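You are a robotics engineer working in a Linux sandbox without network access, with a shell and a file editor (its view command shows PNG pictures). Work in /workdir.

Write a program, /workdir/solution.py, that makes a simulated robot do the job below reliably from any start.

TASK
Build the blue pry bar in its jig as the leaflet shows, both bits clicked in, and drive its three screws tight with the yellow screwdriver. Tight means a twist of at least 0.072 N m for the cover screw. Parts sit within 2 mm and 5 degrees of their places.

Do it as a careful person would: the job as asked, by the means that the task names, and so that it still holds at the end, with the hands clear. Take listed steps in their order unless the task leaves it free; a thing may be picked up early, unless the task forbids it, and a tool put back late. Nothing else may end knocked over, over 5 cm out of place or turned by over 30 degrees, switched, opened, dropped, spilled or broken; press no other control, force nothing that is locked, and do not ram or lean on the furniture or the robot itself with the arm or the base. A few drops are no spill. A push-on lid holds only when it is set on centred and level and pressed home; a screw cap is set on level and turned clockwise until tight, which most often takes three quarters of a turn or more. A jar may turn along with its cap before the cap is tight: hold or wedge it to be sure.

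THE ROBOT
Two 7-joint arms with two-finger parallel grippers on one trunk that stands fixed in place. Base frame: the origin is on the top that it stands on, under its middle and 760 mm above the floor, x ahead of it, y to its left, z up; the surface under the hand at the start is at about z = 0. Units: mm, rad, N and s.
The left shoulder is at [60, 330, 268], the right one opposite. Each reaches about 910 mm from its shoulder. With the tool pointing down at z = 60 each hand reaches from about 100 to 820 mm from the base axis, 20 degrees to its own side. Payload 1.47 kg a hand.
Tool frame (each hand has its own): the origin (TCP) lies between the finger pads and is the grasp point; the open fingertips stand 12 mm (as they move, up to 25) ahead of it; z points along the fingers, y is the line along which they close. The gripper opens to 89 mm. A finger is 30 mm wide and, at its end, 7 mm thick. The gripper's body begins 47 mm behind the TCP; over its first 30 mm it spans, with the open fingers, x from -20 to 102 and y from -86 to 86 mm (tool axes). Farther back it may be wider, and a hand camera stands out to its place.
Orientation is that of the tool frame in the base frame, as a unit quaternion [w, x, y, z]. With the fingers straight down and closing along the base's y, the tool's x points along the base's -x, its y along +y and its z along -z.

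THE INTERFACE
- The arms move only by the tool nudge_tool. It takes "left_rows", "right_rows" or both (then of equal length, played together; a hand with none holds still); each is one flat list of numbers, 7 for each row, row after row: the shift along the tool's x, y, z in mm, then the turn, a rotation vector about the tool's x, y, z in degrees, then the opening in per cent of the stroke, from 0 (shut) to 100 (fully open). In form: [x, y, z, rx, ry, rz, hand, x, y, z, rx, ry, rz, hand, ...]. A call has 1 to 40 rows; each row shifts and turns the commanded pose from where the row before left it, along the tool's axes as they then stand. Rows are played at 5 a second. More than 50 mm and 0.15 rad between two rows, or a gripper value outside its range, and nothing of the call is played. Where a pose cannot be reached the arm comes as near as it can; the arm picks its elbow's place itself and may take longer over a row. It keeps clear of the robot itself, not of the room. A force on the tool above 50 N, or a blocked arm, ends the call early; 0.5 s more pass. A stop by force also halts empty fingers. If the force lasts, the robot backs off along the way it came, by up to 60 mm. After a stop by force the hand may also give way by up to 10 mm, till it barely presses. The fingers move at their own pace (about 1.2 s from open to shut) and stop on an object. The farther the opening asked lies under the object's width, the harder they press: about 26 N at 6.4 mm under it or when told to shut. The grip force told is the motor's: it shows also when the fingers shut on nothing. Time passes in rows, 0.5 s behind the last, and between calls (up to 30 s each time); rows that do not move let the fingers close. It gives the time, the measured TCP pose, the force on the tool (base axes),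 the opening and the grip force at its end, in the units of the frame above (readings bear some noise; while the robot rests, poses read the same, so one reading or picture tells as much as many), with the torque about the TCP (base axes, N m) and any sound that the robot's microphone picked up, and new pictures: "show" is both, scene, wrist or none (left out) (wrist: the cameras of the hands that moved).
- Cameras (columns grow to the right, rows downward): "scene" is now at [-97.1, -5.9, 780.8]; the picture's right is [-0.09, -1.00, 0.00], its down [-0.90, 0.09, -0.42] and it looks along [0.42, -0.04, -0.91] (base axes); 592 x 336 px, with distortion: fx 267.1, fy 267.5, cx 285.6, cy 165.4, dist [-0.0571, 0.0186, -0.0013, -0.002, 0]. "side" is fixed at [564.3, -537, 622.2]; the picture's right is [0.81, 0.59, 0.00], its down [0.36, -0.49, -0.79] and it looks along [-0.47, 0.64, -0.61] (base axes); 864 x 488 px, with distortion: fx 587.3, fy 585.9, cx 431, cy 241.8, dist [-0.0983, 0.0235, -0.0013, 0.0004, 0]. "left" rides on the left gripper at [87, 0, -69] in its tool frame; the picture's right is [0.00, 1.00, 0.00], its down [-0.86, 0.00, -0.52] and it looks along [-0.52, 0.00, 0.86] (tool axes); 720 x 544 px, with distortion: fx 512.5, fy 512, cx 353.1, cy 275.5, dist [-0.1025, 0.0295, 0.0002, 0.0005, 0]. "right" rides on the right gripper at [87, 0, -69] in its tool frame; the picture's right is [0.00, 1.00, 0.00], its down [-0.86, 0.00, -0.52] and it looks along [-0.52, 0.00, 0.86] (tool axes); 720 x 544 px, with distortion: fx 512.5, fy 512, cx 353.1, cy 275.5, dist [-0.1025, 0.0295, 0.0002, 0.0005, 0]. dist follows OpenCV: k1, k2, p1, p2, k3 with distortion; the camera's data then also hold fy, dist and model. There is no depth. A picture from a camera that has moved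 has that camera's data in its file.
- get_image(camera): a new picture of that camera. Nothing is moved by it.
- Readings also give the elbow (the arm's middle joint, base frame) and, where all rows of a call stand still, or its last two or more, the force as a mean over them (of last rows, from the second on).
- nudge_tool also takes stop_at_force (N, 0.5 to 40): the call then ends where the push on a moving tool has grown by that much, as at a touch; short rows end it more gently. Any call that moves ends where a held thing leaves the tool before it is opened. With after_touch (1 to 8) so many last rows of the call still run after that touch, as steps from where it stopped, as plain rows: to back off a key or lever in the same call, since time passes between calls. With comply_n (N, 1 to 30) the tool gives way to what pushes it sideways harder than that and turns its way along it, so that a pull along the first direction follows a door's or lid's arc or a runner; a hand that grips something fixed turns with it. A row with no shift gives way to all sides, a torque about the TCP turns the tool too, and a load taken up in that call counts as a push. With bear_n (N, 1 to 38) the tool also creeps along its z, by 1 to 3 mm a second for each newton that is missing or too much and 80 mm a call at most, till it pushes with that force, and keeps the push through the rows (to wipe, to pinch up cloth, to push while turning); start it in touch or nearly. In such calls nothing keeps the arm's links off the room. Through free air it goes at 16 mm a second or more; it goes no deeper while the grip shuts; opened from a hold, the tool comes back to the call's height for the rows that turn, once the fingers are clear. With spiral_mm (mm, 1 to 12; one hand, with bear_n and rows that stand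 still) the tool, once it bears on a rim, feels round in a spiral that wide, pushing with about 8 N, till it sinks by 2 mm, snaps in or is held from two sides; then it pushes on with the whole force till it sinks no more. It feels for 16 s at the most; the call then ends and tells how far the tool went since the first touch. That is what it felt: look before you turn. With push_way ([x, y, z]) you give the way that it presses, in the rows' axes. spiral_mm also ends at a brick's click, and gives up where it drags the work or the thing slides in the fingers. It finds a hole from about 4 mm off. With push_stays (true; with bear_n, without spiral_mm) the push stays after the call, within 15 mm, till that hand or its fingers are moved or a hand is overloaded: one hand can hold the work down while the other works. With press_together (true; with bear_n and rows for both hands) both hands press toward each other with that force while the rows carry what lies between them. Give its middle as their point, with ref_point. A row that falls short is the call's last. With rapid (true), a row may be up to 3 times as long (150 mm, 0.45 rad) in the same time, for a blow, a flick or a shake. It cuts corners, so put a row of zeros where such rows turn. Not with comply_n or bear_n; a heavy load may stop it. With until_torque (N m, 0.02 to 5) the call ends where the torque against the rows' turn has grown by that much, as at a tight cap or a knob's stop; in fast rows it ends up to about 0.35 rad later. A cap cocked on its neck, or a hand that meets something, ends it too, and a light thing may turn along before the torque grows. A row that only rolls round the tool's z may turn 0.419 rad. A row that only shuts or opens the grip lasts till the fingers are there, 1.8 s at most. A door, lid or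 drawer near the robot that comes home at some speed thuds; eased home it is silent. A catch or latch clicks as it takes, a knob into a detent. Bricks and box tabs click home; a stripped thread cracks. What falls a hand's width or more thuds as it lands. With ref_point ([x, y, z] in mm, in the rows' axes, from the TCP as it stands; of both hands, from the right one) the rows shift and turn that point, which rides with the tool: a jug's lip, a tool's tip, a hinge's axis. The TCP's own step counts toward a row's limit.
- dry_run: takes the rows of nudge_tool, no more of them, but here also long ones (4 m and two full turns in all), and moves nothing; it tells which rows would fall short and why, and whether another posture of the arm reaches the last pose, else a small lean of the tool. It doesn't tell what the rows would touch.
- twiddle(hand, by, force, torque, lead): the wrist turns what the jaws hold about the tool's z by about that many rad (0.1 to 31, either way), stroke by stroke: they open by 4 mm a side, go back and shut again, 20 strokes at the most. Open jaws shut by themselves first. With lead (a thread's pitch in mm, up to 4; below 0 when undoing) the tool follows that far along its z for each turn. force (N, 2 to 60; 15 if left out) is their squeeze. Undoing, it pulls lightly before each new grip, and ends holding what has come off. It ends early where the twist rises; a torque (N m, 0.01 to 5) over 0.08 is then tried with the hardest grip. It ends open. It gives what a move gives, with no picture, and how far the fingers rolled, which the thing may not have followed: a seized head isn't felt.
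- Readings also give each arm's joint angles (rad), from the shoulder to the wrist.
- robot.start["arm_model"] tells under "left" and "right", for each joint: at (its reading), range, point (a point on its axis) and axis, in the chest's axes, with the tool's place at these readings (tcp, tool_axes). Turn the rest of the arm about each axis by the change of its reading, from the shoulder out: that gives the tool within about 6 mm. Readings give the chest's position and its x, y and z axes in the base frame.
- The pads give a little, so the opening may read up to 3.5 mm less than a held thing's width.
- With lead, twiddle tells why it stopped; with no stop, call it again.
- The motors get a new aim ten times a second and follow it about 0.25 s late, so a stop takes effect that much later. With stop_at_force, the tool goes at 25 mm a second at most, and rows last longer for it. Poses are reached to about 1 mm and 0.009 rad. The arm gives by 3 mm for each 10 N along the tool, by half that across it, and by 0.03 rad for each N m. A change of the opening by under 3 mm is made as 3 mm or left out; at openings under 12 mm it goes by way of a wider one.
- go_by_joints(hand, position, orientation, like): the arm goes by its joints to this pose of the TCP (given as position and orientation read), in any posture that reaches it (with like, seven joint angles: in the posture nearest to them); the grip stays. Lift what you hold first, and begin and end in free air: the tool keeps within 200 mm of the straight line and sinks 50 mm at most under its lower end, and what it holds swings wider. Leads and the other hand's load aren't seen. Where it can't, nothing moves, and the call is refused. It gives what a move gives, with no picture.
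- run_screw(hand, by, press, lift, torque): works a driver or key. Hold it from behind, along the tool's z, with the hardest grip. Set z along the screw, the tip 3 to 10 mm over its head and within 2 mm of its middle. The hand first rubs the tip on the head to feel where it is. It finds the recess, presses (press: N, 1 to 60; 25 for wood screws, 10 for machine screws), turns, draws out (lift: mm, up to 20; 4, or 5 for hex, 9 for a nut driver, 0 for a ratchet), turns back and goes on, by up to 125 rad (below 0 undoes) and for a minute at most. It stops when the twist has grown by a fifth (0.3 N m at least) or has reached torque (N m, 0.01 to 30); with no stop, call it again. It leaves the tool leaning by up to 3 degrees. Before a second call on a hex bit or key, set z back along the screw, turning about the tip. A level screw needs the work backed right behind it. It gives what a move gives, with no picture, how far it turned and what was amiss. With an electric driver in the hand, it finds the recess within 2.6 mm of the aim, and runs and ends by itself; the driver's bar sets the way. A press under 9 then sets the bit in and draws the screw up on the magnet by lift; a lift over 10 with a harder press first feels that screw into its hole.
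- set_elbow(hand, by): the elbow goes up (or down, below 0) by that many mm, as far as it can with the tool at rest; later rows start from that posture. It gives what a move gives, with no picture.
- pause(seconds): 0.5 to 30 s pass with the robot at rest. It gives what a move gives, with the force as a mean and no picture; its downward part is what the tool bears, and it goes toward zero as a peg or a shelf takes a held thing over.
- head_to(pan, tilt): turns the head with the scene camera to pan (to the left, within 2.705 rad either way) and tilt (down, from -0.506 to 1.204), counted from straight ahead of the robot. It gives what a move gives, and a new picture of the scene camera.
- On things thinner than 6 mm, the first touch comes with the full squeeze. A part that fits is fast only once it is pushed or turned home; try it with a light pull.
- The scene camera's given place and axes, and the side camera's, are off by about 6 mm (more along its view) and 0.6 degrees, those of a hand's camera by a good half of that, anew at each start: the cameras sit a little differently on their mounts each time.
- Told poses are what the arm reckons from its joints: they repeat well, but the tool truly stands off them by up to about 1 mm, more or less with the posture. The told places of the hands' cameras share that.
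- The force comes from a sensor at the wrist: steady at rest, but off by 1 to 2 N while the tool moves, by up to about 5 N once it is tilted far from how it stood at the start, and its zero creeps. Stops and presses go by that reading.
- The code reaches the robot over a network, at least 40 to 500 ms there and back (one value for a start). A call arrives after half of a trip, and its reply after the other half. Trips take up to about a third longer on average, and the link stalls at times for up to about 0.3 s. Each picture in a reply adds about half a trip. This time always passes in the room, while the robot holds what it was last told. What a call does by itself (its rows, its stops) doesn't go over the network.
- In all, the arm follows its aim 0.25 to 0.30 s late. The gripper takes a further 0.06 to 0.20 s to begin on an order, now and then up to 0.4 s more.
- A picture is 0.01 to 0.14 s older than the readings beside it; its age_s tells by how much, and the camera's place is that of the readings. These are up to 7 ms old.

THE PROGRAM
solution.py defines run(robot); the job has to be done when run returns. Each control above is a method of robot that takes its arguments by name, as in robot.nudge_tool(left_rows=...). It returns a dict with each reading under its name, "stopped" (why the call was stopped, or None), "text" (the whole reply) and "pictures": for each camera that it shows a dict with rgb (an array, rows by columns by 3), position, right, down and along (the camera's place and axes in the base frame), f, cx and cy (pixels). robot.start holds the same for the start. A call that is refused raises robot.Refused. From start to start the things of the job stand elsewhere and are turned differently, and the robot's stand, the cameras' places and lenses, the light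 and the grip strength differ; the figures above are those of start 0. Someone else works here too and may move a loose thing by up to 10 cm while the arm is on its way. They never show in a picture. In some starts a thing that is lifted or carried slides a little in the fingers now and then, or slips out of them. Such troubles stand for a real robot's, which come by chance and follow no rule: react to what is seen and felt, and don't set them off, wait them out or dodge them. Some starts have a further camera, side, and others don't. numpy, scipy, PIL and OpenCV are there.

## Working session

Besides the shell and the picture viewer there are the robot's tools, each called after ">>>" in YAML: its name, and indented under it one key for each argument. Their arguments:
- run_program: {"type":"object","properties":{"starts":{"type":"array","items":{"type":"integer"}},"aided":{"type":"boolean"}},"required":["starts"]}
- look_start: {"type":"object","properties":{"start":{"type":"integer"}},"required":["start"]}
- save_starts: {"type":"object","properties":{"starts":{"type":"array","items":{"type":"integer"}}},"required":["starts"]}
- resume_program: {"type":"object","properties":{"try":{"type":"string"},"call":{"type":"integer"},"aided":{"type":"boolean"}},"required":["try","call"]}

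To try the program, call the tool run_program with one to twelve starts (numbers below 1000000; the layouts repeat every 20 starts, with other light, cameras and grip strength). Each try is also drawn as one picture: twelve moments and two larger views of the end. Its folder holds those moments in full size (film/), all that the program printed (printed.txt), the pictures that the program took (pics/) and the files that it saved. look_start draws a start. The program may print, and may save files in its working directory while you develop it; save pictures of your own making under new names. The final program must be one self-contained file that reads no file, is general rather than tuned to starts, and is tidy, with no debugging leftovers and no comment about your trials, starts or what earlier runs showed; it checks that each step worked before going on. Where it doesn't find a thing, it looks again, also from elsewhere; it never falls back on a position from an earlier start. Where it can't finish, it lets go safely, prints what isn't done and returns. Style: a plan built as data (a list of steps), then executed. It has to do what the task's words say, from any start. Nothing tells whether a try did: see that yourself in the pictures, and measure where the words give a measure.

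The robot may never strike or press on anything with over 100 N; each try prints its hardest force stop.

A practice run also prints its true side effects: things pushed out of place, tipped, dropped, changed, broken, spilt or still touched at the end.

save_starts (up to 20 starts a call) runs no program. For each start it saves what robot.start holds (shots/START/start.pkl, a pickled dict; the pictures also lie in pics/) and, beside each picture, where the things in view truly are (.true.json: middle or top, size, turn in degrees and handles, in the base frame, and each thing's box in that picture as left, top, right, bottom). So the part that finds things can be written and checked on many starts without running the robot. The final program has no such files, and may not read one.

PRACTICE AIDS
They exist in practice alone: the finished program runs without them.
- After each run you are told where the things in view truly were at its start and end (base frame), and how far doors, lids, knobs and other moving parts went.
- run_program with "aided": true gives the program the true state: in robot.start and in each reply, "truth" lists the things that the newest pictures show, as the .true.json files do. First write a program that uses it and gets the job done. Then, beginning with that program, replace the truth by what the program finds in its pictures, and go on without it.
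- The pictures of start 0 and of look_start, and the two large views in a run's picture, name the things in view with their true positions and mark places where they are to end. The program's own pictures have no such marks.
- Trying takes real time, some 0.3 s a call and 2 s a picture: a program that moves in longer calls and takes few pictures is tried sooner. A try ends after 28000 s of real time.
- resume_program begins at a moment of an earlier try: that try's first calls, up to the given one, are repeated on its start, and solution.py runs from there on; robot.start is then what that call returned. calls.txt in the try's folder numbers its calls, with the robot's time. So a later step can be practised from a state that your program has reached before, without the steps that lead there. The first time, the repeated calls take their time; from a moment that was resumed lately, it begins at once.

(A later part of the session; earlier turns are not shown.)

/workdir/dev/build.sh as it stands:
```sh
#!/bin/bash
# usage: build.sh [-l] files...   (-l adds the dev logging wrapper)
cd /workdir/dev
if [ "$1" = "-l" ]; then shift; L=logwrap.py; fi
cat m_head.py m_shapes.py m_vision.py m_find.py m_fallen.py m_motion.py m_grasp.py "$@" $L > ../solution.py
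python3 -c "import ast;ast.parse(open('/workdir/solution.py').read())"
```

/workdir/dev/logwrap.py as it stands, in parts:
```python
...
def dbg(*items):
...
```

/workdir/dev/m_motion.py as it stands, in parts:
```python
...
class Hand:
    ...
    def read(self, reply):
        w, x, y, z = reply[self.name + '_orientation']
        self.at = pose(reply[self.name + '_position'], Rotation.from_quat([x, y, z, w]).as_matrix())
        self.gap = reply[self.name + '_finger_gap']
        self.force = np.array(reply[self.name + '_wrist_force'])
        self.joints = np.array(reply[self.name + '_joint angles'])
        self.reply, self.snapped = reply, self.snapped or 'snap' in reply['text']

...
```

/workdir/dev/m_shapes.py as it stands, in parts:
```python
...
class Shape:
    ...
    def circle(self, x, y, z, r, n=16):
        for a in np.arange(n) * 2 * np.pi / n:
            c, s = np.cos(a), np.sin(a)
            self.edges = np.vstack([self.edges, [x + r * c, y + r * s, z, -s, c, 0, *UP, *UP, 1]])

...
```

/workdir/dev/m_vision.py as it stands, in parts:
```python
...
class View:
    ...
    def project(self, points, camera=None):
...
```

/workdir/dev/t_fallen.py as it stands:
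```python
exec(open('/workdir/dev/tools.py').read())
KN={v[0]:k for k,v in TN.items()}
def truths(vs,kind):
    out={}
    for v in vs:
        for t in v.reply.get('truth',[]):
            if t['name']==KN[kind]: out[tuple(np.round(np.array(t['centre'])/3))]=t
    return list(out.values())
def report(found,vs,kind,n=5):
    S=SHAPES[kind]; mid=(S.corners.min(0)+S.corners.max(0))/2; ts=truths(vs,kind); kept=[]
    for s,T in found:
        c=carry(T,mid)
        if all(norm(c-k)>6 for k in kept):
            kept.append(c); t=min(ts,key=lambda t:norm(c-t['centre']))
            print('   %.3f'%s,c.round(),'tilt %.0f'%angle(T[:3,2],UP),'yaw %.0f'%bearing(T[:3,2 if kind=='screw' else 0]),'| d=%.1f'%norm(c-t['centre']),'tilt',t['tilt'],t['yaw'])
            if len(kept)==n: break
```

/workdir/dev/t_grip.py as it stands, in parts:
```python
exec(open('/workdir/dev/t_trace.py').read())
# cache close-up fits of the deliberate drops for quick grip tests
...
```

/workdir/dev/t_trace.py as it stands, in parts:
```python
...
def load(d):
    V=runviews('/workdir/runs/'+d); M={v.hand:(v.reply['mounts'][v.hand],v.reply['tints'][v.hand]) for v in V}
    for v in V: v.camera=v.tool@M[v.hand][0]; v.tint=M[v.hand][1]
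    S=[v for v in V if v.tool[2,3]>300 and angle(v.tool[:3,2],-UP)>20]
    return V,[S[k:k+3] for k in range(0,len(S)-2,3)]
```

```bash
cd /workdir; sed -n '222,260p' runs/044_start464/dbg.txt | cut -c1-230; cat dev/m_motion.py
```

```text
#380 == step 22 slide_jig_back cpu 93
#385 slide left [-56.7 0.0 28.5|180.0 -20.0 0.0] 41.93
#386   jig 0.75 [230.0 -248.8 -0.5|-0.1 0.0 -93.4]
#390   lifted 0.10 0.00
#391   lifted 7.20 0.00
#392   lifted 8.40 0.20
#393   slid [-50.3, -1.8, -0.0] [-46.1, 1.0, 0.8] [5.0, 1.4, -6.9] 66.00 False
#394   slid [-5.0, -2.3, -0.0] [-51.6, -1.0, 0.9] [5.5, 2.0, -5.2] 66.00 False
#398   jig 0.68 [180.0 -249.9 -0.1|-0.1 -0.0 -91.6]
#398 == step 23 return_driver cpu 97
#402 meeting right [266.4 -21.0 202.1|-180.0 -46.2 80.0]
#403 TROUBLE the right hand stopped short: stopped in row 6 (right hand): the held thing left the tool; the commanded pose is now the measured one 
#410 jig 1.19 [177.9 -250.6 0.5|-1.8 -0.1 -91.5] 0.81 [177.8 -250.6 0.4|-1.8 -0.1 -91.5]
#410 screwdriver survey 1.11 [267.2 -239.6 8.6|-0.1 0.0 -73.1] 0.46 [299.4 -331.7 15.4|0.0 0.1 110.5] 0.08 [341.0 137.0 3.6|-0.0 -0.1 139.6] 0.05 [230.0 328.0 5.4|-0.0 0.0 30.6]
#410   home [33.1 -13.1 -6.8|-0.8 -2.5 17.3]
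#410 screwdriver survey 1.11 [267.2 -239.6 8.6|-0.1 0.0 -73.1] 0.46 [299.4 -331.7 15.4|0.0 0.1 110.5] 0.08 [341.0 137.0 3.6|-0.0 -0.1 139.6] 0.05 [230.0 328.0 5.4|-0.0 0.0 30.6]
#411   first 0.72 [268.6 -236.4 16.4|0.0 0.8 -73.5] 0.14 [293.5 -328.3 7.4|-0.0 0.2 107.6]
#412   second 0.61 [268.1 -235.6 17.1|0.0 2.4 -73.6]
#416   gripped 0.68 33.70 [-0.2, 1.1, 0.0] [280.1 -275.5 31.8|-179.9 -0.1 -73.5]
#426 screwdriver survey 0.99 [282.2 -209.4 9.0|-0.1 0.5 -91.7] 0.38 [282.4 -305.3 22.2|-0.0 -0.1 95.2] 0.27 [367.6 -203.3 22.6|-0.0 0.3 177.3] 0.23 [195.2 -222.2 8.1|0.0 -0.1 10.3]
#426   home [2.8 1.8 -7.8|0.1 -2.1 -1.4]
#426 == step 24 clear_hands cpu 107


# ---------------------------------------------------------------- moving a hand

class Trouble(Exception):
    """A step did not work."""


FLIP = np.diag([1., -1., -1.])
SHOULDERS = {'left': np.array([60., 330., 268.]), 'right': np.array([60., -330., 268.])}
MOUNT = pose((87, 0, -69), rot('y', -31.17) @ rot('z', 90))
STROKE = 88.9
HAND_CORNERS = [(x, side * y, z) for x, y, z in ((-15, 25, 25), (15, 25, 25), (-20, 86, -47), (20, 86, -47), (102, 25, -47))
                for side in (-1, 1)]
NEARBY = sorted(offsets((60, 6), (60, 6), None, None, None, None)[:, :3], key=norm)
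LANDING = np.diag([.35] * 3 + [.13] * 3) ** 2


def pointing_down(yaw, lean=0.):
    """Tool axes with the camera toward yaw; lean swings the fingers toward that side."""
    return rot('z', yaw) @ rot('y', -lean) @ FLIP


def heading(R):
    """The yaw of pointing_down that is nearest to these tool axes."""
    _, _, z, w = Rotation.from_matrix(R @ FLIP).as_quat()
    return wrap(np.degrees(2 * np.arctan2(z, w)))


class Hand:
    """One arm. Rows count from the commanded pose, which is not told, so it is kept here as aim.

    load names the thing in its fingers, held is that thing's pose in the tool frame, source the pose it lay at.
    barred are the poses that the arm has fallen short of; snapped is set once a snap has been heard.
    """

    def __init__(self, robot, name):
        self.robot, self.name, self.shoulder = robot, name, SHOULDERS[name]
        self.side = 1 if name == 'left' else -1
        self.mount, self.tint, self.glare, self.opening = MOUNT, None, 0., STROKE
        self.load = self.held = self.source = None
        self.parked, self.snapped, self.leaflet, self.barred = False, False, np.inf, []
        self.read(robot.start)
        self.reset()

    def read(self, reply):
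        w, x, y, z = reply[self.name + '_orientation']
        self.at = pose(reply[self.name + '_position'], Rotation.from_quat([x, y, z, w]).as_matrix())
        self.gap = reply[self.name + '_finger_gap']
        self.force = np.array(reply[self.name + '_wrist_force'])
        self.joints = np.array(reply[self.name + '_joint angles'])
        self.reply, self.snapped = reply, self.snapped or 'snap' in reply['text']

    def radius(self, p):
        return float(norm((p - self.shoulder)[:2]))

    def station(self, way, radius, z):
        """The pose, fingers down, at this bearing toward the hand's own side and this radius from its shoulder."""
        return flat(*self.shoulder[:2], z, way * self.side) @ pose((radius, 0, 0), FLIP)

    def twist(self, T):
        """How far the camera's side is turned from pointing away from the shoulder."""
        return wrap(heading(T[:3, :3]) - bearing(T[:3, 3] - self.shoulder))

    def room(self, *poses):
        """About how many mm the arm has to spare at the worst of these poses."""
        spare = []
        for T in poses:
            tcp, body, wrist, camera = carry(T, [(0, 0, 0), (0, 0, -130), (0, 0, -247), (102, 0, -69)])
            x, _, z = carry(T, HAND_CORNERS).T
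            other = (body - self.shoulder * (1, -1, 1))[:2]
            spare += [self.radius(body) - np.interp(tcp[2], (25, 55, 105, 210), (207, 202, 180, 154)),
                      self.radius(wrist) - np.interp(wrist[2], (190, 290, 457), (215, 185, 150)),
                      norm(other) - np.interp(self.side * other[1], (-32, 0, 15, 70), (186, 169, 169, 144))
                      - np.interp(tcp[2], (105, 210), (0, 28)),
                      (self.leaflet + .72 * z - x).min(),
                      min(norm((camera - self.shoulder * (1, y, 1))[:2]) for y in (-1, 1)) - 110,
                      norm(camera[:2]) - 100, norm(body[:2]) - 125, 715 - self.radius(wrist), 2 * (168 - abs(self.twist(T))),
                      640 - np.hypot(self.radius(wrist) - 76, wrist[2] - self.shoulder[2]), wrist[2] - 120]
            spare += [apart(T, B) + .2 * abs(T - B)[2, 3] + angle(T[:3, 0], B[:3, 0]) / 3 - 20 for B in self.barred]
        return float(min(spare))

    def eased(self, T):
        """T, shifted over the bench no farther than it takes to leave the arm some room."""
        return next((pose(shift) @ T for shift in NEARBY if self.room(pose(shift) @ T) > 2), T)

    def posture(self, T):
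        """Joint angles near those that reach T with the elbow up."""
        out = T[:3, 3] - 247 * T[:3, 2] - self.shoulder
        r, z = norm(out[:2]) - 76, out[2]
        d = np.clip(np.hypot(r, z), 150, 640)
        lift = np.pi / 2 - np.arctan2(z, r) - np.arccos((297.7 ** 2 + d * d - 351.2 ** 2) / (2 * 297.7 * d)) - .177
        bend = np.arccos((d * d - 297.7 ** 2 - 351.2 ** 2) / (2 * 297.7 * 351.2)) + .4
        roll = np.radians(np.clip(self.twist(T), -170, 170))
        return [float(a) for a in (-self.side * np.radians(bearing(out)), lift, 0, bend, 0, np.pi - lift - bend, self.side * roll)]

    def path(self, A, B, step=45., swing=8.):
        """Poses on the straight way from A to B, turning the way round that the wrist allows."""
        ends = [bearing(T[:3, 3] - self.shoulder) + self.twist(T) for T in (A, B)]
        if np.allclose(A[:3, :3], self.aim[:3, :3]):
            ends[0] += 360 * int((self.side * np.degrees(self.joints[6]) - self.twist(A)) / 270)
        if abs(ends[1] - ends[0]) > 345:
            ends[1] = ends[0] + wrap(ends[1] - ends[0])
        first, last = (rot('z', -h) @ T[:3, :3] for h, T in zip(ends, (A, B)))
        tilt, shift = turn_of(last @ first.T), B[:3, 3] - A[:3, 3]
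        n = int(np.ceil(max(1, norm(shift) / step, (abs(ends[1] - ends[0]) + norm(tilt)) / swing)))
        return [pose(A[:3, 3] + shift * t, rot('z', ends[0] + (ends[1] - ends[0]) * t) @ turn(tilt * t) @ first)
                for t in np.arange(1, n + 1) / n]

    def rows(self, start, poses):
        rows = []
        for T in poses:
            D = inv(start) @ T
            rows += [*D[:3, 3], *turn_of(D[:3, :3]), 100 * self.opening / STROKE]
            start = T
        return {self.name + '_rows': [float(v) for v in rows]}

    def play(self, poses, free=True, **options):
        """Plays up to 40 poses and says whether the last was reached; free means that nothing is touched."""
        start, goal = self.aim, poses[-1]
        self.read(self.robot.nudge_tool(**self.rows(start, poses), **options))
        stopped = self.reply['stopped'] or 'out of reach' in self.reply['text']
        if stopped:
            way = unit(goal[:3, 3] - start[:3, 3])
            goal = pose(way * ((self.at - goal)[:3, 3] @ way)) @ goal
            self.doubt[:3, :3] += 2 * np.outer(way, way)
        self.follow(goal, free and not stopped)
        if 'now the measured' in self.reply['text']:
            self.reset()
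        return not stopped

    def follow(self, goal, weigh):
        """Takes goal as the new aim; a Kalman filter mends it from where the tool came to rest."""
        shift = (goal - self.aim)[:3, 3]
        F = np.eye(6)
        F[:3, 3:] = np.radians(np.cross(np.eye(3), shift)).T
        self.aim, self.doubt = goal, F @ self.doubt @ F.T + LANDING / 300
        miss = np.r_[(self.at - goal)[:3, 3], turn_of(self.at[:3, :3] @ goal[:3, :3].T)]
        if norm(miss[:3]) > 3 or norm(miss[3:]) > 1.5:
            self.reset()
        elif weigh and norm(shift) > 1:
            gain = self.doubt @ np.linalg.inv(self.doubt + LANDING)
            self.doubt = self.doubt - gain @ self.doubt
            mend = gain @ miss
            self.aim = pose(goal[:3, 3] + mend[:3], turn(mend[3:]) @ goal[:3, :3])

    def reset(self):
        self.aim, self.doubt = self.at, 2 * LANDING

    def go(self, *goals, step=45., swing=8., **options):
        """Goes through these poses in straight lines; where the arm falls short, it notes that and backs out a little."""
        poses = [self.aim]
        for goal in goals:
            poses += self.path(poses[-1], goal, step, swing)
        poses.append(poses[-1])
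        for first in range(1, len(poses), 40):
            if not self.play(poses[first:first + 40], **(options if first + 40 >= len(poses) else {})):
                why, short = self.reply['stopped'], re.search(r'out of reach\D*(\d+)', self.reply['text'])
                if short and not why:
                    row = first + int(short[1]) - 1
                    self.barred.append(poses[row])
                    self.play(self.path(self.aim, poses[row - 1]) + poses[:row][::-1][:4])
                raise Trouble(f'the {self.name} hand stopped short: {why or "out of reach"}')

    def feel(self, goal, force, step=1.2):
        """Goes slowly toward goal until it touches something; gives how many mm short it came to rest."""
        shift = goal[:3, 3] - self.aim[:3, 3]
        self.play(self.path(self.aim, goal, max(step, norm(shift) / 38)) + [goal], False, stop_at_force=force)
        short = float((goal - self.at)[:3, 3] @ unit(shift))
        if short > 2.5 + .3 * force and not self.reply['stopped']:
            self.barred.append(goal)
        return short

    def land(self, goal, point, within):
        """Rises a little and comes down again, till this point of the tool is so near its place at goal."""
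        for _ in range(8):
            miss = (carry(goal, point) - carry(self.at, point)) * (1, 1, 0)
            if norm(miss) < within:
                return
            aim = pose(.7 * miss) @ self.aim
            self.go(raised(aim, 2), aim)

    def swing_to(self, T):
        """Goes to T by the joints, elbow up; for high, free air only."""
        x, y, z, w = Rotation.from_matrix(T[:3, :3]).as_quat()
        self.read(self.robot.go_by_joints(hand=self.name, position=[float(v) for v in T[:3, 3]],
                                          orientation=[float(v) for v in (w, x, y, z)], like=self.posture(T)))
        self.reset()

    def unwind(self):
        """Rolls the wrist half way back from wherever a turn has left it."""
        roll = self.side * np.degrees(self.joints[6]) / 2
        self.play([self.aim @ pose(R=rot('z', roll * t)) for t in (.2, .4, .6, .8, 1, 1)])

    def draw_out(self, height):
        """Rises with a rocking twist, so that a tip does not stick in its recess and lift the work."""
        self.go(*(raised(self.aim, dz) @ flat(0, 0, 0, twist) for dz in (1.5, 3, 4.5) for twist in (-1, -1, 1, 1) * 2),
                raised(self.aim, height), step=6)

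    def grip(self, opening):
        self.opening = opening
        self.play([self.aim] * 2, False)

    def let_go(self, margin):
        self.grip(min(self.gap + margin, STROKE))
        self.load = None

    def view(self):
        return View(self.reply['pictures'][self.name], self.at, self.gap, self.mount, self.tint)

    def look(self, *goals):
        self.go(*goals or [self.aim], show='wrist')
        return self.view()
```

```bash
cd /workdir; ls runs/044_start472/ | head -20; ls runs/044_start472/film; ls runs/044_start472/pics | tail -20; grep -n "screwdriver" -A22 dev/m_shapes.py | sed -n 1,70p; cat dev/t_truth.py; cat dev/logwrap.py
```

```text
calls.txt
dbg.txt
film
film.png
pics
printed.txt
replies.txt
solution.py
state00.pkl
state01.pkl
state02.pkl
state03.pkl
state04.pkl
state05.pkl
state06.pkl
state07.pkl
state08.pkl
state09.pkl
state10.pkl
state11.pkl
00_0s.png
01_64s.png
02_134s.png
03_195s.png
04_313s.png
05_493s.png
06_759s.png
07_1046s.png
08_1314s.png
09_1613s.png
10_1985s.png
11_2412s.png
782_right.json
782_right.png
789_left.json
789_left.png
790_left.json
790_left.png
791_left.json
791_left.png
796_left.json
796_left.png
797_left.json
797_left.png
798_left.json
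798_left.png
805_right.json
805_right.png
806_right.json
806_right.png
807_right.json
807_right.png
222:def screwdriver():
223-    """Its origin is the middle of its butt; x runs to its tip. The handle is a rounded square."""
224-    s = Shape()
225-    s.lathe([(104, 2.8), (200, 2.8), (DRIVER_LENGTH, .5)], ALONG_X, sides=16)
226-    a = np.arange(24) * np.pi / 12
227-    section = 1 - .037 * np.cos(a) + .022 * np.sin(a) + .035 * np.cos(2 * a) - .044 * np.cos(4 * a) + .023 * np.sin(4 * a)
228-    handle = [(0, 3.7), (1.2, 9.4), (3.8, 13.3), (8.6, 16.3), (17.4, 16.3), (41, 16.1), (54, 16), (66.2, 14.7),
229-              (78.5, 12.2), (85.2, 12.4), (94.2, 13.3), (99.2, 12.3), (102, 10), (102.9, 3.1)]
230-    s.lathe(handle, ALONG_X, marks=(17.4, 78.5), step=3., section=section)
231-    s.paint('yellow', [7, 13, 85, 92, 99], [-7, 0, 7], 10)
232-    s.paint('not yellow', [25, 40, 55, 70, 112], [-7, 7], 10)
233-    return s
234-
235-
236-def driver_tip():
237:    """The outline of the screwdriver's end for the hand that holds it; its origin is the point, its axes the tool's."""
238-    s = Shape()
239-    for side in (-1, 1):
240-        s.line((0, 2.9 * side, -24), (0, 2.9 * side, -5), (1, 0, 0), (1, 0, 0), step=1.5)
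241-        s.line((-1, 2.5 * side, 0), (-.5, .9 * side, 0), (1, 0, 0), (1, 0, 0), step=.2)
242-    return s
243-
244-
245-def finger_reach(gap):
246-    """How far the fingertips stand ahead of the TCP at this opening."""
247-    return float(np.interp(gap, [0, 20, 32, 45, 67, 89], [25, 25.2, 24.8, 23.6, 19.3, 12]))
248-
249-
250-def fingers(gap):
251-    """Both fingers in the tool frame, with the edges that show as their outline in the hand's own camera."""
252-    s = Shape()
253-    tip = finger_reach(gap)
254-    for side in (-1, 1):
255-        s.prism(box(-15.5, 15.5, side * gap / 2, side * (gap / 2 + 8)), -60, tip + .5)
256-        s.prism(box(-15.5, 15.5, side * gap / 2, side * (gap / 2 + 10)), -60, tip - 17)
257-        for ends in ([(-9, 0, -1.7), (9, 0, -1.7)], [(-14.35, 0, -7), (-14.43, 0, -32)], [(13, 3, .45), (13, 6, .45)],
258-                     [(15, 7.52, -5), (15, 7.52, -15)], [(15, 8.46, -22), (15, 8.57, -36)]):
259-            s.line(*[(x, side * (gap / 2 + y), tip + z) for x, y, z in ends], (1, 0, 0), (1, 0, 0), step=.8)
--
263:SHAPES = {'jig': jig(), 'board': board(), 'screwdriver': screwdriver(), 'tip': driver_tip(),
264-          'back plate': blue_plate(False), 'core': core(),
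265-          'cover plate': blue_plate(True), 'clip': clip(), 'red bit': bit('red'), 'green bit': bit('green'),
266-          'screw': screw(True), 'head': screw(False)}
import pickle,glob,sys,numpy as np
# usage: t_truth.py RUN name.. -> the true place of these things in the jig's frame whenever it changes
d='/workdir/runs/'+sys.argv[1]; last={}; jig=None
for f in sorted(glob.glob(d+'/v*.pkl'),key=lambda f:int(f.split('/v')[-1][:-4])):
    tr=pickle.load(open(f,'rb')).get('truth') or []
    for t in tr:
        if t['name']=='pry bar jig': jig=t
    if jig is None: continue
    a=np.radians(jig['yaw']); R=np.array([[np.cos(a),np.sin(a),0],[-np.sin(a),np.cos(a),0],[0,0,1]])
    for t in tr:
        if any(n in t['name'] for n in sys.argv[2:]):
            p=R@(np.array(t['centre'])-[*jig['centre'][:2],0])
            if abs(p[0])>110 or abs(p[1])>30: continue
            key=t['name']+(str(round(p[0]/50)) if 'screw' in t['name'] else '')
            if key not in last or np.abs(p-last[key]).max()>.45:
                last[key]=p; print(f.split('/v')[-1][:-4],key,p.round(1),round(t['yaw']-jig['yaw'],1),t.get('size'),{k:v for k,v in t.items() if 'tilt' in k})


# ---- dev logging
import pickle as _pk, base64 as _b64, time as _time
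RESUME = None
SKIP = ()
class _Log:
    def __init__(s, robot):
        s._r = robot; s.start = robot.start; s.Refused = robot.Refused; s.n = 0; s.f = open('replies.txt', 'w')
    def __getattr__(s, name):
        fn = getattr(s._r, name)
        def call(**kw):
            s.n += 1
            brief = {k: (v if 'rows' not in k else '%d rows, last %s' % (len(v) // 7, np.round(v[-7:], 1).tolist())) for k, v in kw.items()}
            s.f.write('#%d %s %s\n' % (s.n, name, brief))
            try:
                r = fn(**kw)
            except s.Refused as e:
                s.f.write('REFUSED %s\n' % e); s.f.flush(); raise
            s.f.write(r['text'] + '\n'); s.f.flush()
            for l in r['text'].split('\n'):
                if 'heard' in l: dbg('HEARD', l)
            if r.get('pictures'):
                d = dict(r); d['pictures'] = {c: dict(p, rgb=cv2.imencode('.png', p['rgb'])[1]) for c, p in r['pictures'].items()}
                d['mounts'] = {h.name: h.mount for h in _HANDS}; d['tints'] = {h.name: h.tint for h in _HANDS}
                d['state'] = _state(_JOB[0]) if _JOB else None
                _pk.dump(d, open('v%03d.pkl' % s.n, 'wb'))
            if 'truth' in r: s.truth = r['truth'] or s.truth
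            return r
        return call
_HANDS = []; _JOB = []
_DBG = open('dbg.txt', 'w')
def dbg(*items):
    def text(v):
        if isinstance(v, np.ndarray) and v.shape == (4, 4):
            return '[%s|%s]' % (' '.join('%.1f' % x for x in v[:3, 3]), ' '.join('%.1f' % x for x in Rotation.from_matrix(v[:3, :3]).as_euler('xyz', degrees=True)))
        if isinstance(v, np.ndarray): return str(v.round(1).tolist())
        return '%.2f' % v if isinstance(v, float) else str(v)
    print('#%d' % LOG.n, *map(text, items), file=_DBG, flush=True)


def _state(job):
    d = {k: v for k, v in vars(job).items() if k not in ('left', 'right', 'robot', 'hand', 'surveyed', 'tried', 'earlier')}
    return dict(job=d, hand=job.hand and job.hand.name,
                hands={h.name: {k: v for k, v in vars(h).items() if k not in ('robot', 'reply')} for h in (job.left, job.right)})
_init0 = Hand.__init__
def _init(self, *a):
    _init0(self, *a); _HANDS.append(self)
Hand.__init__ = _init
_carry0 = carry_out
_STEP = [0]
def carry_out(job, *step):
    k = _STEP[0]; _STEP[0] += 1
    _JOB[:] = [job]
    if RESUME:
        st = _pk.loads(_b64.b64decode(RESUME))
        if k < st['step']: return None
        if k == st['step']:
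            vars(job).update(st['job']); LOG.n = st['call']
            for h in (job.left, job.right): vars(h).update(st['hands'][h.name])
            job.hand = st['hand'] and getattr(job, st['hand'])
    if k in SKIP: return None
    _pk.dump(dict(_state(job), step=k, call=LOG.n), open('state%02d.pkl' % k, 'wb'))
    dbg('== step', k, step[1:] or step[0].__name__, 'cpu %.0f' % _time.process_time())
    return _carry0(job, *step)
_run0 = run
def run(robot):
    r = _Log(robot); r.truth = robot.start.get('truth')
    globals()['LOG'] = r
    try:
        _run0(r)
    except Exception as e:
        import traceback
        dbg(traceback.format_exc()); print('CRASH', repr(e)[:200])
```

```bash
cd /workdir; cat > /tmp/m.py <<'EOF'
import pickle,sys,cv2,numpy as np
run=sys.argv[1]; ims=[]
for n in sys.argv[2:]:
    d=pickle.load(open(f'/workdir/runs/{run}/v{int(n):03d}.pkl','rb'))
    for c,p in d['pictures'].items():
        im=cv2.imdecode(p['rgb'],1)[...,::-1].copy()
        cv2.putText(im,f'{n} {c}',(5,25),0,.8,(0,255,255),2); ims.append(im)
while len(ims)%2: ims.append(ims[0]*0)
cv2.imwrite('/tmp/m.png',np.vstack([np.hstack(ims[i:i+2]) for i in range(0,len(ims),2)]))
EOF
ls runs/044_start472/v*.pkl | sed 's/.*v//;s/.pkl//' | tr '\n' ' ' | cut -c1-1500; python3 /tmp/m.py 044_start472 603 616 617 259
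```

```text
007 008 009 016 017 018 019 020 021 022 023 035 036 037 038 048 051 052 053 059 060 066 071 072 073 074 080 085 086 094 095 096 102 103 109 114 115 116 122 123 129 134 135 136 142 143 149 154 155 156 157 163 168 169 177 178 179 180 181 187 192 193 200 201 207 212 213 214 215 221 224 229 230 237 238 250 251 252 258 259 264 265 266 268 269 274 275 276 283 284 285 286 287 288 309 310 311 312 313 323 338 349 350 358 359 360 367 368 369 377 378 389 390 391 392 393 404 405 406 407 408 409 421 436 447 448 455 456 463 464 471 472 480 481 488 489 496 497 507 508 509 520 529 542 543 544 549 562 563 564 569 582 583 584 590 591 592 593 594 599 600 601 602 603 615 616 617 624 625 626 633 634 635 636 637 642 643 644 651 652 653 657 658 659 666 667 668 675 676 677 678 683 684 685 692 693 694 698 699 700 707 708 709 716 717 718 724 725 726 731 732 733 740 741 742 
```

View /tmp/m.png

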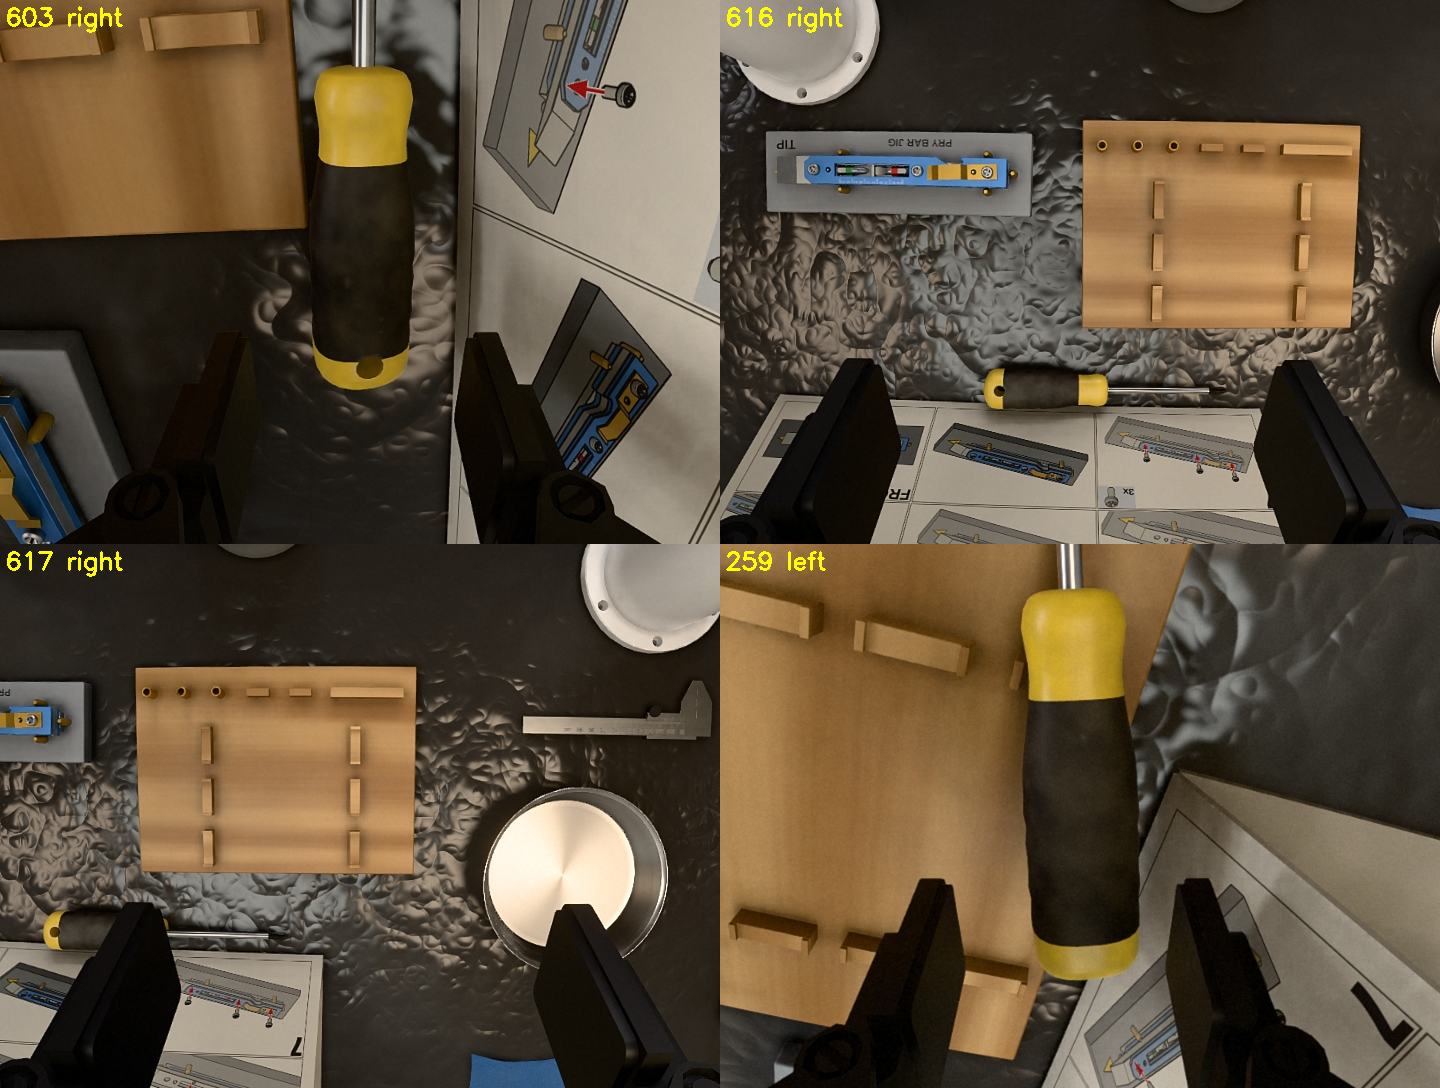

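```bash
cd /workdir; for d in runs/03[2-9]_* runs/04*; do [ -f $d/dbg.txt ] || continue; python3 - "$d" <<'EOF'
import sys,re
d=sys.argv[1]; step=''; out=[]; full=False
for l in open(d+'/dbg.txt'):
    if '== step' in l: step=l.split('== step')[1].split('cpu')[0].strip(); full|='return_driver' in l
    if 'left the tool' in l or 'has left the fingers' in l: out.append(l.split()[0]+' '+step)
print(d[5:],'full' if full else '',out)
EOF
done; grep -n leaflet runs/044_start472/dbg.txt; sed -n '/^#293/,/^#303/p' runs/044_start472/replies.txt | grep -v "^left\|^chest\|^head\|elbow\|torque" | cut -c1-250
```

```text
032_start120  []
032_start121  []
032_start122  []
032_start123  []
032_start124  ["#73 6 ('core',)"]
032_start125  []
032_start126  []
032_start127  []
032_start128  []
032_start129  []
032_start130  []
032_start131  []
033_start132  []
033_start133  []
033_start134  ["#214 14 ('rear screw',)", "#236 14 ('rear screw',)", "#267 14 ('rear screw',)", "#299 14 ('rear screw',)"]
033_start135  ["#61 6 ('core',)", "#62 6 ('core',)"]
033_start136  []
033_start137  []
036_start113  []
037_start402 full ["#172 11 ('cover plate',)", "#467 19 ('front screw',)"]
037_start404 full []
037_start410 full []
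037_start412 full []
037_start414 full ["#170 16 ('front screw',)", "#194 16 ('front screw',)"]
037_start415 full []
037_start418 full []
037_start419 full []
038_start410  []
039_start420 full []
039_start421 full []
039_start423 full []
039_start425 full []
039_start426 full ["#126 11 ('cover plate',)"]
039_start427 full ["#201 17 ('rear screw',)"]
039_start428 full []
039_start430 full []
042_start427 full []
043_start442 full ["#58 6 ('core',)"]
043_start449 full []
043_start450 full []
043_start451 full []
043_start454 full []
043_start456 full []
043_start457 full []
043_start458 full []
044_start462 full []
044_start464 full ['#403 23 return_driver']
044_start470 full []
044_start472 full ["#244 18 ('rear screw',)", '#585 23 return_driver', '#609 23 return_driver']
044_start473 full []
044_start475 full []
044_start476 full []
044_start479 full []
3:#9 leaflet 330.00 glare 0.01
6:#18 leaflet 330.00 glare 0.00
#293 nudge_tool {'right_rows': '4 rows, last [0.0, 0.0, 0.0, 0.0, 0.0, 0.0, 0.0]'}
time_s: 762.0
right_position: [294.2, 68.9, 56.8]
right_orientation: [0.0, 0.805, -0.593, 0.0]
right_wrist_force: [-0.2, -0.5, -1.1]
right_finger_gap: 29.6
right_grip_force: 27.5
right_joint angles: [0.956, 0.257, 0.082, 2.269, -0.037, 0.618, 2.335]
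right joints allow a turn about the tool's z of: [0.873, -6.109]
#294 nudge_tool {'right_rows': '34 rows, last [0.0, 0.0, 0.0, 0.0, 0.0, 0.0, 0.0]'}
time_s: 766.5
right_position: [253.8, -234.2, 78.7]
right_orientation: [0.042, -0.405, 0.913, 0.019]
right_wrist_force: [-0.2, -0.5, -1.2]
right_finger_gap: 29.6
right_grip_force: 28.3
right_joint angles: [0.183, -0.838, 0.414, 3.156, 0.503, 0.752, 2.424]
right hand out of reach, approached as far as the arm can: row 18 (row 18: the arm would meet the robot's body; short by 8.0 mm and 0.035 rad)
right joints allow a turn about the tool's z of: [0.0, -5.411]
#295 nudge_tool {'right_rows': '5 rows, last [-16.7, 7.8, 1.4, -0.3, 0.3, -3.6, 0.0]'}
time_s: 768.2
right_position: [260.4, -169.2, 80.2]
right_orientation: [0.035, -0.508, 0.86, 0.022]
right_wrist_force: [-0.2, -0.3, -1.3]
right_finger_gap: 29.6
right_grip_force: 27.8
right_joint angles: [0.274, -0.588, 0.506, 3.012, 0.517, 0.644, 2.377]
right joints allow a turn about the tool's z of: [0.873, -6.283]
#296 nudge_tool {'right_rows': '2 rows, last [0.0, 0.0, 0.0, 0.0, 0.0, 0.0, 0.0]'}
time_s: 769.3
right_position: [260.5, -169.4, 80.3]
right_orientation: [0.035, -0.507, 0.861, 0.022]
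right_wrist_force: [-0.2, -0.4, -1.1]
right_mean force: [-0.08, -0.43, -1.12]
right_finger_gap: 29.6
right_grip_force: 27.9
right_joint angles: [0.274, -0.59, 0.504, 3.014, 0.518, 0.642, 2.377]
right joints allow a turn about the tool's z of: [0.873, -6.283]
#297 nudge_tool {'right_rows': '22 rows, last [0.0, 0.0, 0.0, 0.0, 0.0, 0.0, 0.0]'}
time_s: 771.9
right_position: [255.8, -237.7, 81.5]
right_orientation: [0.045, -0.384, 0.922, 0.022]
right_wrist_force: [-0.3, -0.2, -0.9]
right_finger_gap: 29.6
right_grip_force: 27.9
right_joint angles: [0.709, -0.876, -0.506, 3.157, -0.492, 0.763, 3.058]
right hand out of reach, approached as far as the arm can: row 6 (row 6: joint 4, 7 at its end (1 is at the shoulder); short by 18.0 mm and 0.035 rad)
right joints allow a turn about the tool's z of: [0.0, -6.283]
#298 nudge_tool {'right_rows': '5 rows, last [-15.4, 8.2, 1.4, -0.3, 0.3, -3.4, 0.0]'}
time_s: 773.6
right_position: [260.1, -185.6, 81.3]
right_orientation: [0.036, -0.481, 0.876, 0.02]
right_wrist_force: [-0.5, -0.4, -0.9]
right_finger_gap: 29.6
right_grip_force: 28.4
right_joint angles: [0.836, -0.625, -0.326, 3.06, -0.265, 0.621, 2.911]
right joints allow a turn about the tool's z of: [0.698, -6.283]
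#299 nudge_tool {'right_rows': '2 rows, last [0.0, 0.0, 0.0, 0.0, 0.0, 0.0, 0.0]'}
time_s: 774.6
right_position: [259.9, -186.1, 81.1]
right_orientation: [0.036, -0.48, 0.876, 0.02]
right_wrist_force: [-0.1, -0.3, -0.8]
right_mean force: [-0.12, -0.44, -0.92]
right_finger_gap: 29.6
right_grip_force: 27.9
right_joint angles: [0.836, -0.627, -0.328, 3.061, -0.267, 0.621, 2.911]
right joints allow a turn about the tool's z of: [0.698, -6.283]
#300 nudge_tool {'right_rows': '20 rows, last [0.0, 0.0, 0.0, 0.0, 0.0, 0.0, 0.0]'}
time_s: 776.8
right_position: [264.0, -281.7, 81.7]
right_orientation: [0.048, -0.338, 0.94, 0.022]
right_wrist_force: [-0.9, -0.6, -0.5]
right_finger_gap: 29.6
right_grip_force: 27.6
right_joint angles: [0.611, -0.997, -0.716, 3.157, -0.703, 0.88, 3.061]
right hand out of reach, approached as far as the arm can: row 7 (row 7: joint 4, 7 at its end (1 is at the shoulder); short by 4.0 mm and 0.07 rad)
right joints allow a turn about the tool's z of: [0.0, -6.283]
#301 nudge_tool {'right_rows': '5 rows, last [-10.7, 15.4, 1.0, -0.2, 0.2, -2.4, 0.0]'}
time_s: 778.4
right_position: [247.7, -222.3, 80.3]
right_orientation: [0.046, -0.425, 0.904, 0.019]
right_wrist_force: [0.3, -0.3, -1.2]
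right_finger_gap: 29.6
right_grip_force: 28.1
right_joint angles: [0.791, -0.874, -0.503, 3.161, -0.508, 0.759, 3.061]
right joints allow a turn about the tool's z of: [0.0, -6.283]
#302 nudge_tool {'right_rows': '2 rows, last [0.0, 0.0, 0.0, 0.0, 0.0, 0.0, 0.0]'}
time_s: 779.5
right_position: [248.1, -222.4, 80.3]
right_orientation: [0.046, -0.425, 0.904, 0.019]
right_wrist_force: [-0.1, -0.6, -1.2]
right_mean force: [-0.09, -0.58, -1.23]
right_finger_gap: 29.6
right_grip_force: 27.4
right_joint angles: [0.791, -0.873, -0.504, 3.161, -0.508, 0.757, 3.061]
right joints allow a turn about the tool's z of: [0.0, -6.283]
#303 nudge_tool {'right_rows': '18 rows, last [0.0, 0.0, 0.0, 0.0, 0.0, 0.0, 0.0]'}
```

```bash
cd /workdir; cat dev/m_grasp.py; cat dev/resume.sh; cat dev/t_trace.py | head -50
```

```text
# ---------------------------------------------------------------- gripping a thing that lies anyhow

Grip = namedtuple('Grip', 'thing tool width margin bite usual grounded')
FINGER_RIM = np.array([(x, 0, 0) for x in steps(15, 1.5)] + [(x, 0, z) for x in (-15, 15) for z in np.arange(-30, 0, 1.5)])


def squared(shape, T, y):
    """The pose of a round thing, turned about its axis till its y is nearest to this direction."""
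    axis, y = shape.middle[:3, 0], y @ T[:3, :3]
    return T @ pose(R=turn(shape.round * axis * bearing((y[1], np.cross((0, 1, 0), y) @ axis))))


@lru_cache
def hand_points(width, margin):
    """Points that the hand takes up as it shuts on this width, from so much wider; the origin is at the fingertips."""
    xs = np.linspace(-1, 1, 13) * (14 + margin / 3)
    profile = [(y, z) for z, thick in ((0, 7), (-8, 13.5), (-20, 13.5), (-36, 30)) for y in np.linspace(-1, thick + margin / 1.5, 8)]
    return np.array([(x, side * (width / 2 + y), z) for x in xs for y, z in profile for side in (-1, 1)]
                    + [(x, y, -66) for x in range(-20, 105, 10) for y in range(-85, 86, 10)])


def between_pads(shape, T):
    """For the thing at T in the fingertips' frame: how deep the pads take it, and its least and greatest y there."""
    points = carry(T, shape.points)
    x, y, z = points[(abs(points[:, 0]) < 15) & ((points[:, 2] < 0) | (not shape.round))].T
    if not len(x):
        return -np.inf, 0, 0
    deep = np.minimum(14.5 - abs(x), -1.5 - z)
    return min(deep[abs(y - side) < .25].max() for side in (y.min(), y.max())), y.min(), y.max()


def fingertip_poses(shape, T, part):
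    """Where the fingertips might go, as (the thing's pose, theirs, whether the part is usually held so)."""
    M = T @ shape.middle
    yaws = bearing(M[:3, 0]) + np.arange(0, 360, 90 if abs(M[2, 0]) < .8 else 30)
    step = max(1, shape.length / 25)
    for yaw in yaws:
        S = squared(shape, T, pointing_down(yaw + 180)[:, 1])
        for lean in (-15, 0, 20, 40):
            for x in steps(15 + shape.length / 3, step):
                F = pose(M[:3, 3], pointing_down(yaw, lean)) @ pose((x, 0, 0))
                points = carry(inv(F) @ T, shape.points)
                zs = points[abs(points[:, 0]) < 15, 2]
                for z in {min(zs.min() + 7, zs.max() + 2), zs.max() + 2} if len(zs) else ():
                    yield S, F @ pose((0, 0, z)), False
        if part and S[2, 2] > .75 and (part.kind == 'screw' or yaw == yaws[0]):
            for x in np.arange(*part.span, step):
                for flip in (0, 180):
                    yield S, S @ pose((x, 0, part.hold[1]), pointing_down(flip)), True


def grips(shape, T, part, ground):
    """Each way to grip the thing at T with the hand clear of the ground."""
    over = ground.clearance(carry(T, shape.points))
    T = raised(T, -over * (abs(over) < 1.5))
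    for S, F, usual in fingertip_poses(shape, T, part):
        bite, low, high = between_pads(shape, inv(F) @ T)
        if bite < .3 or high - low > 62:
            continue
        F = F @ pose((0, (low + high) / 2, 0))
        for margin in (12, 6):
            back = np.r_[0:5:.5, 5:12, 12:30:3]
            blocked = ground.clearance(carry(F, hand_points(round(high - low), margin)) - back[:, None, None] * F[:3, 2]) < 0
            if blocked[-1]:
                continue
            back = back[back > back[blocked].max(initial=-1)][0]
            bite, first, last = between_pads(shape, raised(inv(F) @ T, back))
            if bite > .3 and last - first > high - low - 5:
                tool = F @ pose((0, 0, -max(0, back - 1) - finger_reach(last - first)))
                yield Grip(S, tool, last - first, margin, bite, usual, back > 0 and bite < 3)


def second_grasp(part, held, width):
    """The usual grasp, moved clear of the fingers that have the part on its side or upside down; else None."""
    screw = part.kind == 'screw'
    if 'bit' in part.kind or angle(held[:3, 2], -UP) < (65 if screw else 100):
        return None
    x, _, z = carry(inv(held), FINGER_RIM + finger_reach(width) * UP).T
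    xs, depth = np.arange(*part.span), part.hold[1] - 1.5 * screw
    clear = np.hypot((abs(x - xs[:, None]) - 15).clip(0), (depth - z).clip(0)).min(1) > (1.3 if screw else 4)
    if clear.any():
        return pose((min(xs[clear], key=lambda x: abs(x - part.hold[0])), 0, depth + finger_reach(part.width)), FLIP)


def strokes(shape, T, ground):
    """Each way for the shut fingers to push the thing toward open ground, as (worth, the tool's first pose, the push)."""
    points = carry(T, shape.points[:200])
    patch = offsets((21, 3), (21, 3), None, None, None, None)[:, :3] + points.mean(0)
    for way, length, (yaw, deep, wide) in product(range(0, 360, 15), (15, 30), ((0, 15, 7), (90, 7, 15))):
        frame, R = flat(*points.mean(0)[:2], 0, way), pointing_down(way + yaw)
        shifts = np.outer(np.linspace(0, length, 10), frame[:3, 0])[:, None]
        struck = (ground.clearance((points + shifts)[..., None, :]) < -2).any(0).mean()
        heights = ground.heights[tuple(ground.cells(patch + shifts[-1]))]
        crowded = (heights > heights[len(patch) // 2] + 2).mean()
        x, y, z = carry(inv(frame), points).T
        for side in steps(shape.length / 2 + 8, 2 + shape.length / 12):
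            ahead = abs(y - side) < wide - 2
            if ahead.any():
                start = carry(frame, (x[ahead].min() - deep - 3, side, 0))
                floor = .8 - ground.clearance(start + hand_points(0, 3) @ R.T + shifts).min()
                catch = z[ahead & (x < x[ahead].min() + 5)].max() - floor
                if catch > 1.8:
                    worth = 2 * min(catch, 5) + 5 * ahead.mean() - 20 * struck - 30 * crowded
                    yield worth, pose(start + (floor + finger_reach(0)) * UP, R), shifts[-1, 0]
#!/bin/bash
# usage: resume.sh RUNDIR STEP [skip steps, comma separated] [extra file] -> builds solution.py that resumes there; prints the call number
/workdir/dev/build.sh -l m_job.py $4
python3 - "$1" "$2" "$3" <<'P'
import sys,pickle,base64
f='/workdir/runs/%s/state%02d.pkl'%(sys.argv[1],int(sys.argv[2])); b=open(f,'rb').read()
s=open('/workdir/solution.py').read().replace('RESUME = None','RESUME = %r'%base64.b64encode(b).decode()).replace('SKIP = ()','SKIP = [%s]'%sys.argv[3])
open('/workdir/solution.py','w').write(s); print('call',pickle.loads(b)['call'])
P
exec(open('/workdir/dev/t_fallen.py').read())
class R0: pass
def mock(V):
    r=R0(); r.start=dict(V[0].reply); j=Job(r)
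    st=[v.reply['state'] for v in V if v.reply.get('state')][-1]
    j.jig=st['job']['jig']; j.left.leaflet=j.right.leaflet=st['hands']['right']['leaflet']
    return j
def load(d):
    V=runviews('/workdir/runs/'+d); M={v.hand:(v.reply['mounts'][v.hand],v.reply['tints'][v.hand]) for v in V}
    for v in V: v.camera=v.tool@M[v.hand][0]; v.tint=M[v.hand][1]
    S=[v for v in V if v.tool[2,3]>300 and angle(v.tool[:3,2],-UP)>20]
    return V,[S[k:k+3] for k in range(0,len(S)-2,3)]
```

```bash
cd /workdir; cat dev/t_fallen.py | head -30; cat > /tmp/m2.py <<'EOF'
exec(open('/workdir/dev/t_trace.py').read())
V,S=load('044_start472')
ims=[]
for v in V:
    if v.n in (17,603,616,741):
        im=np.ascontiguousarray(v.rgb[...,::-1]).astype(np.uint8)
        for x,z,c in ((330,0,(0,0,255)),(350,0,(0,255,0)),(310,0,(255,0,0))):
            for u in v.project(np.array([(x,y,z) for y in range(-350,100,6)],float)):
                if abs(u).max()<2000: cv2.circle(im,tuple(int(a) for a in u),1,c,-1)
        cv2.putText(im,str(v.n),(5,25),0,.8,(0,255,255),2); ims.append(im)
cv2.imwrite('/tmp/m.png',np.vstack([np.hstack(ims[i:i+2]) for i in range(0,len(ims),2)]))
EOF
OMP_NUM_THREADS=1 timeout 300 python3 /tmp/m2.py
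```

```text
exec(open('/workdir/dev/tools.py').read())
KN={v[0]:k for k,v in TN.items()}
def truths(vs,kind):
    out={}
    for v in vs:
        for t in v.reply.get('truth',[]):
            if t['name']==KN[kind]: out[tuple(np.round(np.array(t['centre'])/3))]=t
    return list(out.values())
def report(found,vs,kind,n=5):
    S=SHAPES[kind]; mid=(S.corners.min(0)+S.corners.max(0))/2; ts=truths(vs,kind); kept=[]
    for s,T in found:
        c=carry(T,mid)
        if all(norm(c-k)>6 for k in kept):
            kept.append(c); t=min(ts,key=lambda t:norm(c-t['centre']))
            print('   %.3f'%s,c.round(),'tilt %.0f'%angle(T[:3,2],UP),'yaw %.0f'%bearing(T[:3,2 if kind=='screw' else 0]),'| d=%.1f'%norm(c-t['centre']),'tilt',t['tilt'],t['yaw'])
            if len(kept)==n: break
```

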